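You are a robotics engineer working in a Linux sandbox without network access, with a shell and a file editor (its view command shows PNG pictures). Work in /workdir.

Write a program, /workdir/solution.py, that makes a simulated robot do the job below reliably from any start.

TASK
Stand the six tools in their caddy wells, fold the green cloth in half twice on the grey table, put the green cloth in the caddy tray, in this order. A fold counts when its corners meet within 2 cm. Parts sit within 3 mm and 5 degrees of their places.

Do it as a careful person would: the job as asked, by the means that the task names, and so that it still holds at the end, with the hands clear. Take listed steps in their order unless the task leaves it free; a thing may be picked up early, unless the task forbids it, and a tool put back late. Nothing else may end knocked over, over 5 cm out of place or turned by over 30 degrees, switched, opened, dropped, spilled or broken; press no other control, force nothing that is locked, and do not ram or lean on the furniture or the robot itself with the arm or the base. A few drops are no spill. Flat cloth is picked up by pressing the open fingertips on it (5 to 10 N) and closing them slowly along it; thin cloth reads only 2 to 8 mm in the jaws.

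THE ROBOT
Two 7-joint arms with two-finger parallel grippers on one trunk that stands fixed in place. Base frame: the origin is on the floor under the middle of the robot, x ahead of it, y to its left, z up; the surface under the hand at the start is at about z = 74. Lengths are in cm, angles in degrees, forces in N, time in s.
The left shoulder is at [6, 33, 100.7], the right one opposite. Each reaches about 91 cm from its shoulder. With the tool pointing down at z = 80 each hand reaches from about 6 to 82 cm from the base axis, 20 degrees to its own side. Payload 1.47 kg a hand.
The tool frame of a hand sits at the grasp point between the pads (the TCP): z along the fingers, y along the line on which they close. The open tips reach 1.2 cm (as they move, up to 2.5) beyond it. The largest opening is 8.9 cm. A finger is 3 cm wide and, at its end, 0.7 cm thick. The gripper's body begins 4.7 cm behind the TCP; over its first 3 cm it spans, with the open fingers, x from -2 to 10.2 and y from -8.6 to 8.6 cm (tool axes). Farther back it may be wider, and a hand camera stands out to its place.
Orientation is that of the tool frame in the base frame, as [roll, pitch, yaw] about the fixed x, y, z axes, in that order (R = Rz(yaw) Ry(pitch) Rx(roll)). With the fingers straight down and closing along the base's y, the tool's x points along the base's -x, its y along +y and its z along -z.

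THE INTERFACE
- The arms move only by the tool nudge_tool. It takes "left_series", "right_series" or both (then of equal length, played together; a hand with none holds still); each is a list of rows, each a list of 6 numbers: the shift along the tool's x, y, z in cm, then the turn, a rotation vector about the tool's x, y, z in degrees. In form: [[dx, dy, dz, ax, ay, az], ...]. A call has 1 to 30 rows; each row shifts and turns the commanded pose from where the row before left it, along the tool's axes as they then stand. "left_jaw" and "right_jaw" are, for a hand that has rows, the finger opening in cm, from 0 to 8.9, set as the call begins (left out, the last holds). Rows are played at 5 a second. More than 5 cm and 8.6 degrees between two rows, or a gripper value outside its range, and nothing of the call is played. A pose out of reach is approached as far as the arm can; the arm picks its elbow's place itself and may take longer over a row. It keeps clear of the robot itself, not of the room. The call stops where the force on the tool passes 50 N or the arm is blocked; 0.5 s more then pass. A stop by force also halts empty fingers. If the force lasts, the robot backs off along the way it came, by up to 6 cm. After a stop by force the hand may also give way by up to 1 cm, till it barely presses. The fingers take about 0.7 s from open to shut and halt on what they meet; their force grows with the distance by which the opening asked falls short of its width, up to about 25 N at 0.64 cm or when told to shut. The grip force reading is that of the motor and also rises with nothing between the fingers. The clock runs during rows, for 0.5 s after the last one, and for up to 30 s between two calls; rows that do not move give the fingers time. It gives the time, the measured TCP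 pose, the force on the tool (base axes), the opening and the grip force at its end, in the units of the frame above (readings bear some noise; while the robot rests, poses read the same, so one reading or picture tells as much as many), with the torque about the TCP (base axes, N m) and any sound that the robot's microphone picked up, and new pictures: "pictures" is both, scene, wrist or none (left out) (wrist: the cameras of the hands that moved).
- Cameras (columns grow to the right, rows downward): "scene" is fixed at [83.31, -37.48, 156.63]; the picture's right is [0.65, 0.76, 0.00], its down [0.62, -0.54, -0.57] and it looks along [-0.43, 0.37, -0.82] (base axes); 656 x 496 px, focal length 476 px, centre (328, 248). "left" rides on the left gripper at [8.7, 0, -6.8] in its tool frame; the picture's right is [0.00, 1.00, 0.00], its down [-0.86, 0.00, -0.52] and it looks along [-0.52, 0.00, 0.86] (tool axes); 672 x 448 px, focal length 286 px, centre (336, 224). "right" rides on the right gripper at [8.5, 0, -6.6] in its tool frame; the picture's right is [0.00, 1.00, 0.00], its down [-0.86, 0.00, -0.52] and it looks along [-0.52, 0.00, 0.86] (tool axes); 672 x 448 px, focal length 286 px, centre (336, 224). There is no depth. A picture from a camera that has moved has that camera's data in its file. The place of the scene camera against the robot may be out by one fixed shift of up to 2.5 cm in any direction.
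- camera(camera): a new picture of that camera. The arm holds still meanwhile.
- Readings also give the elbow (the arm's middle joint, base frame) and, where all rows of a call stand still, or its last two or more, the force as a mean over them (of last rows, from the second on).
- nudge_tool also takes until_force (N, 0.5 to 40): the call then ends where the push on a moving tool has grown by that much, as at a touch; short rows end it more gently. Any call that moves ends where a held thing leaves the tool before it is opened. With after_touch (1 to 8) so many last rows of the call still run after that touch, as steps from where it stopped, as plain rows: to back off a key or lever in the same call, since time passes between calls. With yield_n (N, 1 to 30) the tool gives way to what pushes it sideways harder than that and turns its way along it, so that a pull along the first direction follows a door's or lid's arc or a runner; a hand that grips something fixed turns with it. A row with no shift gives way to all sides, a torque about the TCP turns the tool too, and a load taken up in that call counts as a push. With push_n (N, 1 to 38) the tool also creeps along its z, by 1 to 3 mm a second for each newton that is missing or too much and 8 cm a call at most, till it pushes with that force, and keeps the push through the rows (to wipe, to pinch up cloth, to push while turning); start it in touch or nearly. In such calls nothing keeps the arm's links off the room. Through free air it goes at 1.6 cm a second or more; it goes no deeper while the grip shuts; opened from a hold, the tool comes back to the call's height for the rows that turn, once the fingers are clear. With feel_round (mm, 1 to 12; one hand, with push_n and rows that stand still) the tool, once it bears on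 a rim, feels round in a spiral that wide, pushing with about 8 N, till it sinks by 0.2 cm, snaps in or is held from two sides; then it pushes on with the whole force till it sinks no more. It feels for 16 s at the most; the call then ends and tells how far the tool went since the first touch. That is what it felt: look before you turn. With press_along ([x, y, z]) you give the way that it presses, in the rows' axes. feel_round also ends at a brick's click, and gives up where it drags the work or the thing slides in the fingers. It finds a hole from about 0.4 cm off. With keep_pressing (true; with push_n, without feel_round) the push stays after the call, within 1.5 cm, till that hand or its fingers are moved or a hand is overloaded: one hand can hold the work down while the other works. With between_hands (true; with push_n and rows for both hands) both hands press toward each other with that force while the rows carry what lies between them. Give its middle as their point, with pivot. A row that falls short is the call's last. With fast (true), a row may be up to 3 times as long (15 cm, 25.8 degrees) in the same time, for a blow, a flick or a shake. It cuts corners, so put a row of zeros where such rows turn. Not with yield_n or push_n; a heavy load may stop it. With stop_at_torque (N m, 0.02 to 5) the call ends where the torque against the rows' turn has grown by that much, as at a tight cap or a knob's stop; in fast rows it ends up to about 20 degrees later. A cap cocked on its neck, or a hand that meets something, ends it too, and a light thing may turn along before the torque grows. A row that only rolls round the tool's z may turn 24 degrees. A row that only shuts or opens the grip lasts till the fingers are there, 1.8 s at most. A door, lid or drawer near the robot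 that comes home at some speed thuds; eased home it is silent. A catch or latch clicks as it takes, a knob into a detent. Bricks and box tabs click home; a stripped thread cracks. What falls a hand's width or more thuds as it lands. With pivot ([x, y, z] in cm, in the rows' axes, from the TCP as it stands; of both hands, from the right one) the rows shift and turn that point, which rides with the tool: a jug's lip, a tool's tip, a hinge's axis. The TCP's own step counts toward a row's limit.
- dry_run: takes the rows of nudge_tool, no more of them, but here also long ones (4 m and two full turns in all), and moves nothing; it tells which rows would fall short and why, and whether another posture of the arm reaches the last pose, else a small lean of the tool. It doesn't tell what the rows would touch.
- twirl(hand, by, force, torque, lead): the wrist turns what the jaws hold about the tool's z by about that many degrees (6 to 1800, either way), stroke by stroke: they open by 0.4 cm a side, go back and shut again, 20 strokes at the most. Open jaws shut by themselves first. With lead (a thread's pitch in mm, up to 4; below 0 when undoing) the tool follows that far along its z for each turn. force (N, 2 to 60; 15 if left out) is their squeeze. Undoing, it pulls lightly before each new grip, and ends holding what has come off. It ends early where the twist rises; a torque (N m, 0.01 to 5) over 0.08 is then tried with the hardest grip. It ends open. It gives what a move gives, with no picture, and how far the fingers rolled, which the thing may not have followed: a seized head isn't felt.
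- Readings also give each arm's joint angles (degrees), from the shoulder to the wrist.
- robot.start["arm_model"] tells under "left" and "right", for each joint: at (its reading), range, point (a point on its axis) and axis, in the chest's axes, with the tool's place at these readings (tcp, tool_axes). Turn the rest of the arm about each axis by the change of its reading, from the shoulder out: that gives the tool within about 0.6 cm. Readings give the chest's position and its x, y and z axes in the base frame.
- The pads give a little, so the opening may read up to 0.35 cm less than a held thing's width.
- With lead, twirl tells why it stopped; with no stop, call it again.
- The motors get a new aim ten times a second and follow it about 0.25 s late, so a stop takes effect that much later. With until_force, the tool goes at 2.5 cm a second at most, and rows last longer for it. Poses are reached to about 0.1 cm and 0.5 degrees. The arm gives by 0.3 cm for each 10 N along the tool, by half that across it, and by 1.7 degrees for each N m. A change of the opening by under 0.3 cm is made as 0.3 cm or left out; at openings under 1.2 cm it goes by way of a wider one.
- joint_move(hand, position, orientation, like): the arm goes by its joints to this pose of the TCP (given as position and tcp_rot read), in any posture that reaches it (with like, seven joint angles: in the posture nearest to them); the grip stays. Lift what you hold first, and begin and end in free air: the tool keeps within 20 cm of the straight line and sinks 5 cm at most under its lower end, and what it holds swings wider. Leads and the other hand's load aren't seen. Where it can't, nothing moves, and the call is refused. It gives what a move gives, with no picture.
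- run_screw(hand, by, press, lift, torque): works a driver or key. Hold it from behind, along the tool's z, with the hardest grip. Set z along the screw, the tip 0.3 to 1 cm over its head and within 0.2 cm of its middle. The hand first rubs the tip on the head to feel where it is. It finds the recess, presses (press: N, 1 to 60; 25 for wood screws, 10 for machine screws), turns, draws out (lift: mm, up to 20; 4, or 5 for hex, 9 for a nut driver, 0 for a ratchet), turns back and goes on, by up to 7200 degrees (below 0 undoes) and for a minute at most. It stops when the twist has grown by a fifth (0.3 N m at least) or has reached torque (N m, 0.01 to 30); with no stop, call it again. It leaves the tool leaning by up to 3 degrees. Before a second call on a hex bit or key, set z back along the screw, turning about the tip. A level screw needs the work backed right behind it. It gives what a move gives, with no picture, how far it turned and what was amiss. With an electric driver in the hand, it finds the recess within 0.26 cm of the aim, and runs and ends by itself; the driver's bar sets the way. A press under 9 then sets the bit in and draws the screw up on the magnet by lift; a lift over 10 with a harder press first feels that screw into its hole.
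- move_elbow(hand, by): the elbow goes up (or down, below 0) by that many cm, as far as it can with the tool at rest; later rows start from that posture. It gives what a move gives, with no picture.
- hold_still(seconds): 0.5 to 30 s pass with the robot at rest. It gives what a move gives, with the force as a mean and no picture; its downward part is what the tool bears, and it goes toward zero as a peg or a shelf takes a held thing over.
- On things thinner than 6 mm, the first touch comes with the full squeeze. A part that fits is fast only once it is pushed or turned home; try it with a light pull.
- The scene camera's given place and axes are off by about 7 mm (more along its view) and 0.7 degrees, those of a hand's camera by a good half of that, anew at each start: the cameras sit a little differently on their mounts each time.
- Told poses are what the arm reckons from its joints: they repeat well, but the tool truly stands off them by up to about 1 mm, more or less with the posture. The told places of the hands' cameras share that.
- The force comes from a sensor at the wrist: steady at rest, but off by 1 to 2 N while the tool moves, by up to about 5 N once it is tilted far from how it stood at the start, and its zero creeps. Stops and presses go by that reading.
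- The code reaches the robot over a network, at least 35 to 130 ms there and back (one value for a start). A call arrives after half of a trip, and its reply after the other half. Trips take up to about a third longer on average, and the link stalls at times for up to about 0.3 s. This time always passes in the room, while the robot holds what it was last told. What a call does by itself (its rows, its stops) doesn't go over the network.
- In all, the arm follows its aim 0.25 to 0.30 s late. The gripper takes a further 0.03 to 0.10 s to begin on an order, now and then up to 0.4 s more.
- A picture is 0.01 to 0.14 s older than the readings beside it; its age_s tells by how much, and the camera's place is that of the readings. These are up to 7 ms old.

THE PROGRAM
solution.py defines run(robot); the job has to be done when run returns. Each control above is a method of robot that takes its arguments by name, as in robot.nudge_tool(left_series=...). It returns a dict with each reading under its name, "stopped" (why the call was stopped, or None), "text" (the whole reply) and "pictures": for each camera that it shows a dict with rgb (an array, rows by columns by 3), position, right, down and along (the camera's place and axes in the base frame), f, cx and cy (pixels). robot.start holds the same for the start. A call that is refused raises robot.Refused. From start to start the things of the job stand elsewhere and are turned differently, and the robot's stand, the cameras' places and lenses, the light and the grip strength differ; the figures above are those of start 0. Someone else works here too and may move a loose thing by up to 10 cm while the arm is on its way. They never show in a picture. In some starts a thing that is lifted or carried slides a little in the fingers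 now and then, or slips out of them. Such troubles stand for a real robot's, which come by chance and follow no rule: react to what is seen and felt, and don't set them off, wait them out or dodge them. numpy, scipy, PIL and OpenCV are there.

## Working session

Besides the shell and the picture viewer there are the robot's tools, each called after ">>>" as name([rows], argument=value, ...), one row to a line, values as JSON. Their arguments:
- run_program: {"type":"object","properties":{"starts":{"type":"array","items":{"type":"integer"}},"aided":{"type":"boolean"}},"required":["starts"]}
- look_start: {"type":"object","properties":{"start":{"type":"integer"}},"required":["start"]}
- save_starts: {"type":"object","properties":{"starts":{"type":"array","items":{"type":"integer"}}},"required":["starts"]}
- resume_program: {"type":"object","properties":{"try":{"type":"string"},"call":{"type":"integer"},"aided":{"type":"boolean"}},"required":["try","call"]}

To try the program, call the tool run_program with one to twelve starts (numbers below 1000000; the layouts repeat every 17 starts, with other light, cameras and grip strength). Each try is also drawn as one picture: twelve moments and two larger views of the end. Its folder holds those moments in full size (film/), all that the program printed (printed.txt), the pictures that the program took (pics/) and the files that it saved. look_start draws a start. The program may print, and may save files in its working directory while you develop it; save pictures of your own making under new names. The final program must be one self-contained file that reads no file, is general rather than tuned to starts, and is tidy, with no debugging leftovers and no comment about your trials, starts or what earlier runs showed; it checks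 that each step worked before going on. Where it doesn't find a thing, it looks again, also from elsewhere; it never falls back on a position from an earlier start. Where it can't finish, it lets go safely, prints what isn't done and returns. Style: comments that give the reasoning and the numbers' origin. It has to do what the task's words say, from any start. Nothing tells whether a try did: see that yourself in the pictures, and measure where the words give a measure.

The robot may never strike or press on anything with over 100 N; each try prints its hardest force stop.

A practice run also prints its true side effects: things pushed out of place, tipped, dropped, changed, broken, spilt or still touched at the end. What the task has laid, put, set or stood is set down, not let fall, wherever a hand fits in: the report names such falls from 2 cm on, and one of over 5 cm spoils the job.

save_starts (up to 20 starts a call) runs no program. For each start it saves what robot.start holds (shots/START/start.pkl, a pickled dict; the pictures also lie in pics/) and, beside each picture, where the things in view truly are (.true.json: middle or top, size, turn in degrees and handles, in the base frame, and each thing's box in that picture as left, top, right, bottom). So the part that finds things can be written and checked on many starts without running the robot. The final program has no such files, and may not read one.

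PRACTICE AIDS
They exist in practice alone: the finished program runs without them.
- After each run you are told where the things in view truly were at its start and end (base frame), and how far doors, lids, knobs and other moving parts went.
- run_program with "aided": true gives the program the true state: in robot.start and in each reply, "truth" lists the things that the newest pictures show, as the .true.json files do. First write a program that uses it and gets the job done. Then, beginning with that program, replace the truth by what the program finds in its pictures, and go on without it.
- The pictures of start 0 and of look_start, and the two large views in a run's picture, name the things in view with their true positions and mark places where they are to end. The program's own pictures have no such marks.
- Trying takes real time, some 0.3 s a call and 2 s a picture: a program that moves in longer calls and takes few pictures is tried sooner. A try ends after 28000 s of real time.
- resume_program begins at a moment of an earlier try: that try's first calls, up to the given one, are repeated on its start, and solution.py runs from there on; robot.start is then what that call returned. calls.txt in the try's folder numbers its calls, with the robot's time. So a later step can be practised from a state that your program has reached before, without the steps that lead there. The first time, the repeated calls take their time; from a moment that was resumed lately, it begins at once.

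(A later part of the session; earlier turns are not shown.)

View /workdir/viz/a.png

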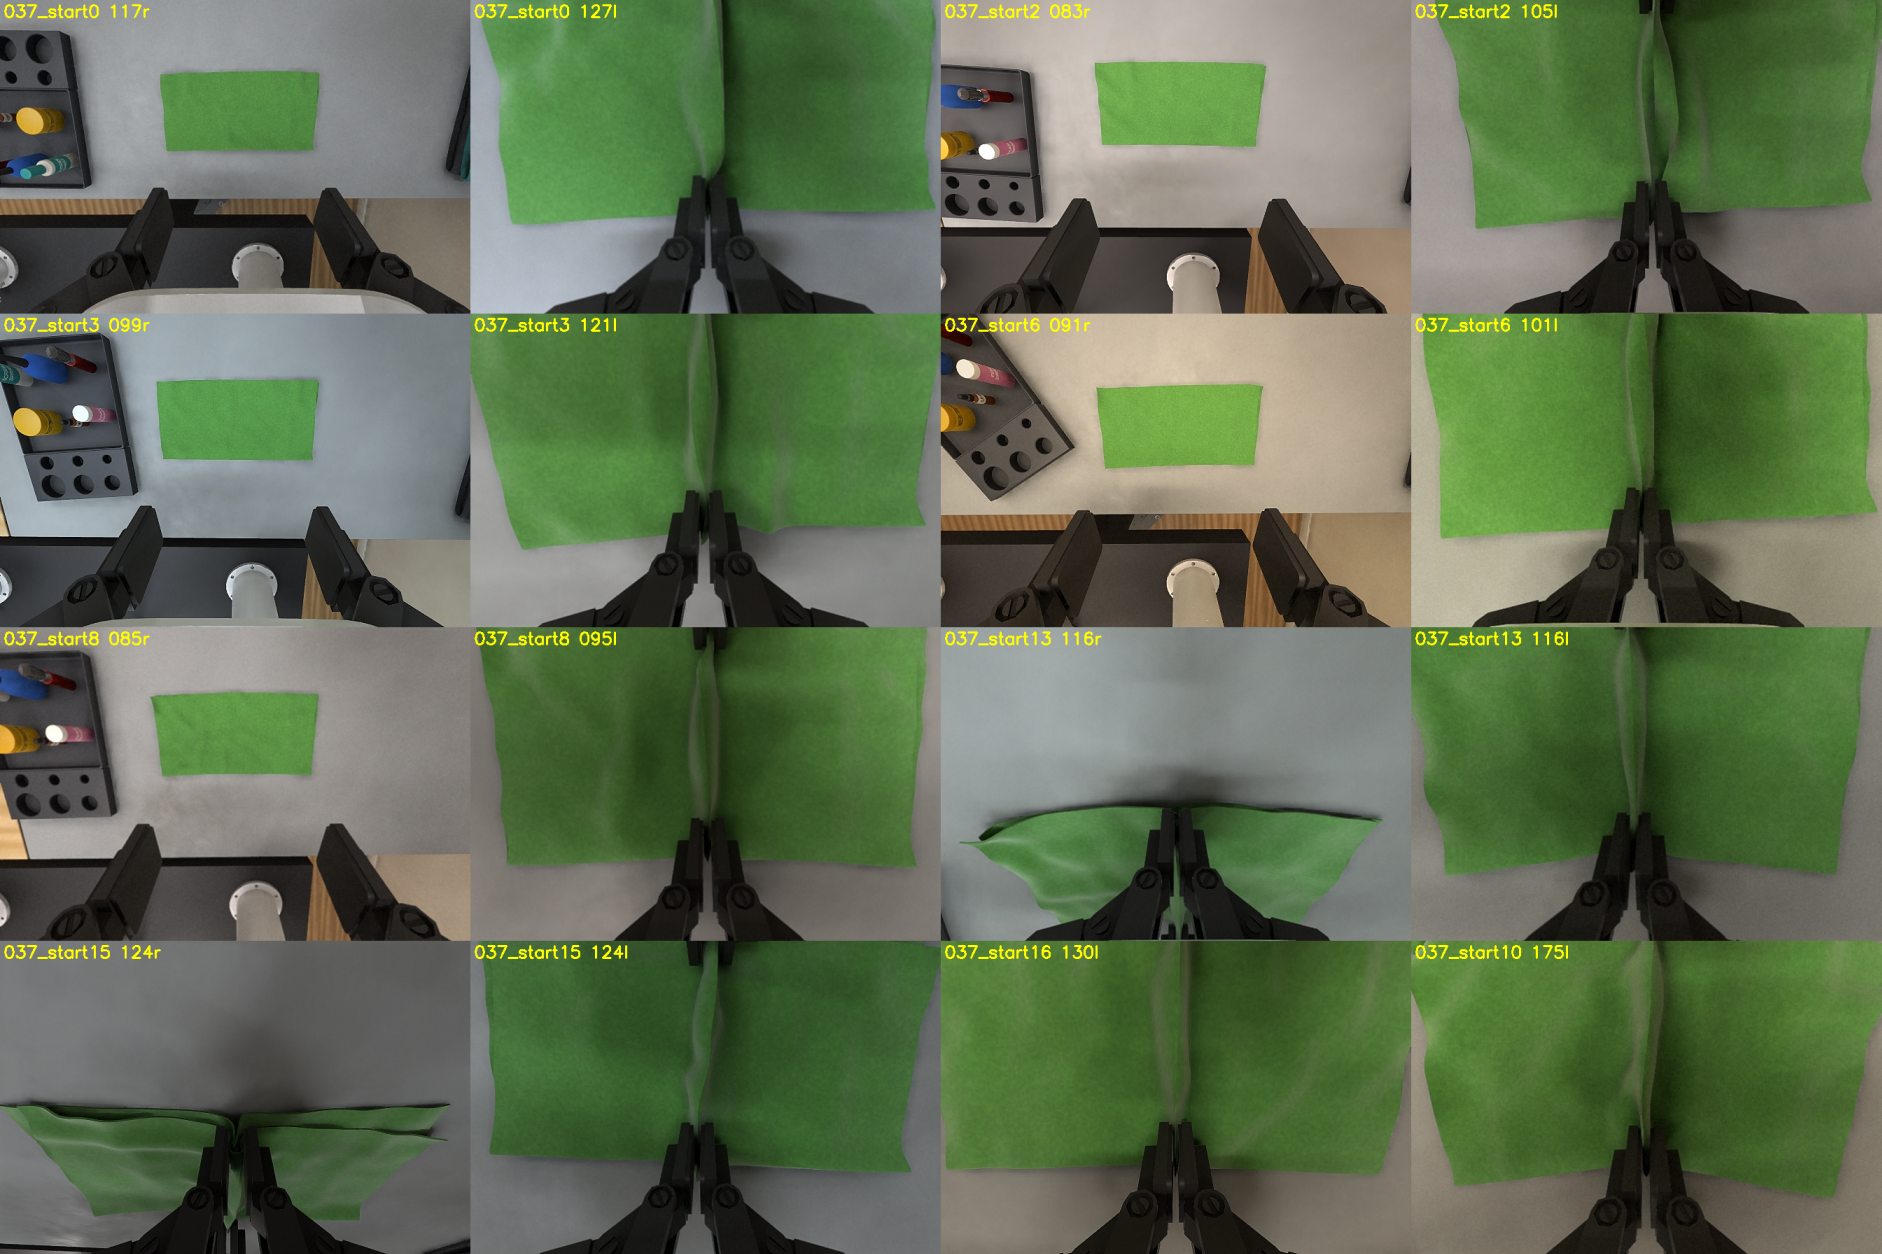

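```bash
cd /workdir; ls dev runs | tr '\n' ' ' | sed -E 's/[0-9]{3}_start[0-9]+ //g' | cut -c1-1800; echo; grep -n "def " src_014/cloth_do.py | tr '\n' ' ' | cut -c1-1200; echo; awk '/def fold/,/def put_in/' src_014/cloth_do.py | head -120
```

```text
dev: _main.py _v.py base0.py build.py corners.py e1.py e2.py e3.py e4.py e5.py ear.py ed.py f2.py flat.py lib.py logger.py m_all.py m_catch.py m_cloth.py m_ear.py m_exp.py m_f2.py m_sl.py m_tools.py mk.py mock.py mock2.py overview.py p1.py p2.py p3.py p4.py p5.py p6.py p7.py plan.py s3.sh sheet.py show.py sl.py sum.sh sum2.sh t_cad.py t_cad2.py t_col.py t_f2.py t_geo.py t_geo2.py t_hue.py t_mid.py t_out.py t_plan.py t_shape.py t_survey.py t_tool.py t_tool2.py t_tool3.py t_tool4.py t_tool5.py t_tool6.py t_well.py top.py v.sh zc.py  runs: 

21:    def __init__(self, place): 45:    def look(self): 69:    def pinch_pose(self, hand, point, closing, opening, partner=None, level=TABLE): 95:    def corner_pose(self, hand, corner, partner): 108:    def holds(self, hand, layers=1): 112:    def pinch(self, poses, before, attempts=((3.5, 6), (4.2, 10)), layers=1): 146:    def carry(self, **move): 152:    def release(self, way=np.zeros(2), opening=3.0): 161:    def put_down(self): 180:    def lift_side_by_side(self, x, z, spare): 194:    def stretch_and_lay(self, way): 217:    def was_held(self, point): 220:    def best_pair(self, outline): 240:    def fetch(self, outline): 260:    def spread(self, outline): 273:    def drag(self, outline, shift): 287:    def middle_line(self, outline): 309:    def lay_fold(self, ends, way, yaws): 323:    def fold_once(self, outline, ends): 338:    def fold_again(self, outline, box): 347:    def put_in_tray(self, outline, box): 371:    def run(self): 

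    def fold_once(self, outline, ends):
        """Both hands lift the middle line by its ends."""
        line = unit(ends[1] - ends[0])
        merits, poses = zip(*(self.pinch_pose(hand, end + 1.3 * inward, heading(line) + 90, 3, other)
                              for hand, end, other, inward in zip(HANDS, ends, ends[::-1], (line, -line))))
        log('  fold merits', merits)  # DEV
        if min(merits) < -2.5:
            return self.drag(outline, (self.start + 14, self.line) - ends[0])
        self.pinch(dict(zip(HANDS, poses)), outline, ((3, 6), (3.6, 10)))
        apart = dist(self.arms.pose("left")[:2], self.arms.pose("right")[:2]) - 0.2
        x = self.start + 9
        yaws = self.lift_side_by_side(x + 22.5, TABLE + 17.5, spare=0.2)
        self.lay_fold({"left": np.array([x, self.line]), "right": np.array([x, self.line - apart])},
                      -AHEAD, dict(zip(HANDS, yaws)))

    def fold_again(self, outline, box):
        """The doubled cloth is stiff enough to hang square from one pinch in its middle."""
        way = across(box.way)
        p = self.pinch_pose("right", box.middle, heading(way), 5)[1]
        self.pinch({"right": p}, outline, DOUBLE, layers=2)
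        self.carry(right=at_height(p, TABLE + 17.5), step=2)
        way *= np.sign(way @ RIGHT)
        self.lay_fold({"right": box.middle + 13 * way}, way, {"right": p[3]})

    def put_in_tray(self, outline, box):
```

```bash
cd /workdir && ls && ls src dev && wc -l src/*.py && cat src/motion.py
```

```text
dev
pics
runs
shots
solution.py
src
src_014
src_025
src_029
src_036
start0
viz
dev:
_main.py
_v.py
base0.py
build.py
corners.py
e1.py
e2.py
e3.py
e4.py
e5.py
ear.py
ed.py
f2.py
flat.py
lib.py
logger.py
m_all.py
m_catch.py
m_cloth.py
m_ear.py
m_exp.py
m_f2.py
m_sl.py
m_tools.py
mk.py
mock.py
mock2.py
overview.py
p1.py
p2.py
p3.py
p4.py
p5.py
p6.py
p7.py
plan.py
s3.sh
sheet.py
show.py
sl.py
sum.sh
sum2.sh
t_cad.py
t_cad2.py
t_col.py
t_f2.py
t_geo.py
t_geo2.py
t_hue.py
t_mid.py
t_out.py
t_plan.py
t_shape.py
t_survey.py
t_tool.py
t_tool2.py
t_tool3.py
t_tool4.py
t_tool5.py
t_tool6.py
t_well.py
top.py
v.sh
zc.py

src:
caddy.py
cloth_do.py
cloth_see.py
motion.py
tool_do.py
tool_see.py
view.py
work.py
  157 src/caddy.py
  580 src/cloth_do.py
  152 src/cloth_see.py
  231 src/motion.py
  225 src/tool_do.py
  179 src/tool_see.py
  111 src/view.py
  115 src/work.py
 1750 total
import itertools

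import cv2
import numpy as np
from scipy import ndimage
from scipy.optimize import least_squares, minimize
from scipy.spatial.transform import Rotation

# ---------------------------------------------------------------------------
# Moving the hands
#
# A pose is [x, y, z, yaw, lean_x, lean_y]: the place of the shut fingertips,
# the hand's turn about the vertical (0: camera toward the robot, fingers
# closing along y) and the degrees by which the fingers point toward +x and +y.
# ---------------------------------------------------------------------------

HANDS = ("left", "right")
SHOULDER = {"left": np.array([6.0, 33.0, 100.7]), "right": np.array([6.0, -33.0, 100.7])}
SIDE = {"left": 1, "right": -1}
OTHER = {"left": "right", "right": "left"}
TIP = 2.5    # the shut fingertips lie this far beyond the TCP
OPEN = 8.9   # the largest opening


class Setback(Exception):
    """An attempt failed; it's worth a new look and another one."""


class GiveUp(Exception):
    """A step can't be finished; the text says why."""


def unit(v):
    v = np.asarray(v, float)
    return v / (np.linalg.norm(v) + 1e-12)


def heading(v):
    return np.degrees(np.arctan2(v[1], v[0]))


def towards(degrees):
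    return np.array([np.cos(np.radians(degrees)), np.sin(np.radians(degrees))])


def across(v):
    """v turned a quarter to the left."""
    return np.array([-v[1], v[0]])


def wrap(degrees, period=360.0):
    return (degrees + period / 2) % period - period / 2


def dist(a, b):
    return float(np.linalg.norm(np.asarray(a) - np.asarray(b)))


def pose(xy, z, yaw, lean=(0.0, 0.0)):
    return np.array([xy[0], xy[1], z, yaw, lean[0], lean[1]], float)


def at_height(p, z):
    return pose(p, z, p[3], p[4:])


def axes(p):
    """The tool's axes (columns) at a pose."""
    lean = Rotation.from_rotvec([p[5], -p[4], 0.0], degrees=True)
    return (lean * Rotation.from_euler("z", p[3], degrees=True)).as_matrix() @ np.diag([-1.0, 1.0, -1.0])


def wrist(p):
    """From the arm model: the wrist lies 24.7 cm behind the TCP."""
    return p[:3] - (TIP + 24.7) * axes(p)[:, 2]


def reach_left_over(hand, p):
    """How much farther (cm) the arm could stretch at this pose.

    The wrist's joint stands 7.6 cm off the tool's axis and comes at most 64.9 cm from the shoulder.
    """
    z = axes(p)[:, 2]
    to_shoulder = SHOULDER[hand] - wrist(p)
    along = to_shoulder @ z
    return 64.9 - np.hypot(along, np.linalg.norm(to_shoulder - along * z) - 7.6)


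def free_yaw(hand, xy, yaw):
    """The yaw, give or take full turns, as the last joint can do it, and its room (degrees).

    That joint is at its stop where the camera points back along the arm.
    """
    arm = heading(np.asarray(xy[:2]) - SHOULDER[hand][:2])
    turn = (SIDE[hand] * (yaw - arm)) % 360
    return arm + SIDE[hand] * turn, 180 - abs(turn - 180)


def in_reach(hand, p, spare=2.5):
    """The pose, leant no more than the arm needs to get there.

    Nearer than 24 cm to the shoulder the wrist would straighten out and might flip over.
    """
    outward = unit(p[:2] - SHOULDER[hand][:2]) * (1 if reach_left_over(hand, p) < spare else -1)
    for lean in range(0, 42, 2):
        q = pose(p, p[2], p[3], p[4:] + lean * outward)
        if reach_left_over(hand, q) >= spare and dist(wrist(q), SHOULDER[hand]) >= 24:
            break
    return q


def finger_tips(opening):
    """How far the fingertips lie beyond the TCP: the fingers swing back as they open."""
    return np.interp(opening, (2, 4, 6, OPEN), (TIP, 2.4, 2.1, 1.2))


def hand_boxes(opening):
    """Boxes round one half of the hand, in tool axes from the shut fingertips: (least, most).

    Finger, its root, its knuckle, the body with the camera, and the wrist.
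    """
    half, tip = opening / 2, finger_tips(opening) - TIP
    return np.array([[(-1.5, half, -7), (1.5, half + 1.3, tip)],
                     [(-1.7, half, -7), (1.7, half + 2.5, tip - 3.6)],
                     [(-2.0, half, -7), (2.0, half + 4.1, tip - 5.2)],
                     [(-2.0, 0, -30), (10.2, 5.0, -7)],
                     [(-5.0, 0, -30), (5.0, 5.0, -10)]])


def hand_clearance(p, opening, balls):
    """The least distance from the hand to the balls (x, y, z, radius)."""
    local = (balls[:, :3] - p[:3]) @ axes(p)
    local[:, 1] = np.abs(local[:, 1])
    boxes = hand_boxes(opening)[:, :, None]
    outside = np.maximum(np.maximum(boxes[:, 0] - local, local - boxes[:, 1]), 0)
    return np.min(np.linalg.norm(outside, axis=2) - balls[:, 3], initial=9.0)


def aimed(target, z, yaw, tilt=0.0, off=14.0):
    """The pose, with the fingertips at z, whose camera sees the target `off` degrees from the tool's axis."""
    p = pose((0, 0), z, yaw, -tilt * towards(yaw))
    camera = axes(p) @ (8.6, 0, -6.7 - TIP)
    ray = axes(p) @ (-np.sin(np.radians(off)), 0, np.cos(np.radians(off)))
    p[:2] = np.asarray(target[:2]) - camera[:2] - ray[:2] * (target[2] - z - camera[2]) / ray[2]
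    return p


class Arms:
    """Both arms, moved by poses in the base frame."""

    def __init__(self, robot):
        self.robot = robot
        self.reading = robot.start

    def call(self, control, **arguments):
        self.reading = getattr(self.robot, control)(**arguments)
        return self.reading

    def tool_axes(self, hand):
        return Rotation.from_euler("xyz", self.reading[hand + "_tcp_rot"], degrees=True).as_matrix()

    def tcp(self, hand):
        return np.array(self.reading[hand + "_position"], float)

    def gap(self, hand):
        return self.reading[hand + "_finger_gap"]

    def force(self, hand):
        return np.array(self.reading[hand + "_force"], float)

    def pose(self, hand):
        R = self.tool_axes(hand)
        lean = unit(R[:2, 2]) * np.degrees(np.arccos(np.clip(-R[2, 2], -1, 1)))
        upright = Rotation.from_rotvec([-lean[1], lean[0], 0.0], degrees=True).as_matrix() @ R
        # The last joint reads 180 less than the hand's turn against the arm, which tells the full turns.
        tip = self.tcp(hand) + TIP * R[:, 2]
        arm = heading(tip[:2] - SHOULDER[hand][:2])
        rough = arm + SIDE[hand] * (self.reading[hand + "_joint angles"][6] + 180)
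        return pose(tip, tip[2], rough + wrap(heading(-upright[:2, 0]) - rough), lean)

    def move(self, step=4.0, turn=8.0, jaw=None, rest=0, look=False, **options):
        """Take the hands (left=, right=: a pose or a list of poses) along their ways together.

        A row is at most `step` cm and `turn` degrees long; `rest` rows stand
        still at the end. Returns whether the move ran to its end.
        """
        ways = {h: np.vstack([self.pose(h), options.pop(h)]) for h in HANDS if h in options}
        legs = np.max([self._leg_rows(way, step, turn) for way in ways.values()], axis=0)
        marks = np.r_[0.0, np.cumsum(np.maximum(legs, 1e-3))]
        count = int(np.ceil(marks[-1]))
        times = np.linspace(0, marks[-1], count + 1)
        if step > 1.5 and "until_force" not in options:
            # A short first and last row keep held things from swinging and the arm from lagging.
            count += 1
            times = np.r_[0.0, (np.arange(1, count) - 0.5) / (count - 1), 1.0] * marks[-1]
        rows = {}
        for hand, way in ways.items():
            poses = np.column_stack([np.interp(times, marks, column) for column in way.T])
            rows[hand] = [self._row(a, b) for a, b in zip(poses, poses[1:])] + [[0.0] * 6] * rest
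        for first in range(0, count + rest, 30):
            arguments = dict(options)
            for hand in rows:
                arguments[hand + "_series"] = rows[hand][first:first + 30]
                opening = jaw.get(hand) if isinstance(jaw, dict) else jaw
                if opening is not None and first == 0:
                    arguments[hand + "_jaw"] = float(opening)
            if look and first + 30 >= count + rest:
                arguments["pictures"] = "wrist"
            if self.call("nudge_tool", **arguments)["stopped"]:
                return False
        return True

    def stay(self, hands, rows=1, jaw=None, **options):
        """Rows that stand still: for the fingers, for pressing or for a mean of the force."""
        for hand in hands:
            options[hand + "_series"] = [[0.0] * 6] * rows
            if jaw is not None:
                options[hand + "_jaw"] = float(jaw)
        return not self.call("nudge_tool", **options)["stopped"]

    @staticmethod
    def _leg_rows(way, step, turn):
        change = np.diff(way, axis=0)
        angle = np.abs(change[:, 3]) + np.linalg.norm(change[:, 4:], axis=1)
        return np.maximum(np.linalg.norm(change[:, :3], axis=1) / step, angle / turn)

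    @staticmethod
    def _row(a, b):
        Ra, Rb = axes(a), axes(b)
        shift = Ra.T @ ((b[:3] - TIP * Rb[:, 2]) - (a[:3] - TIP * Ra[:, 2]))
        return [float(v) for v in np.r_[shift, Rotation.from_matrix(Ra.T @ Rb).as_rotvec(degrees=True)]]
```

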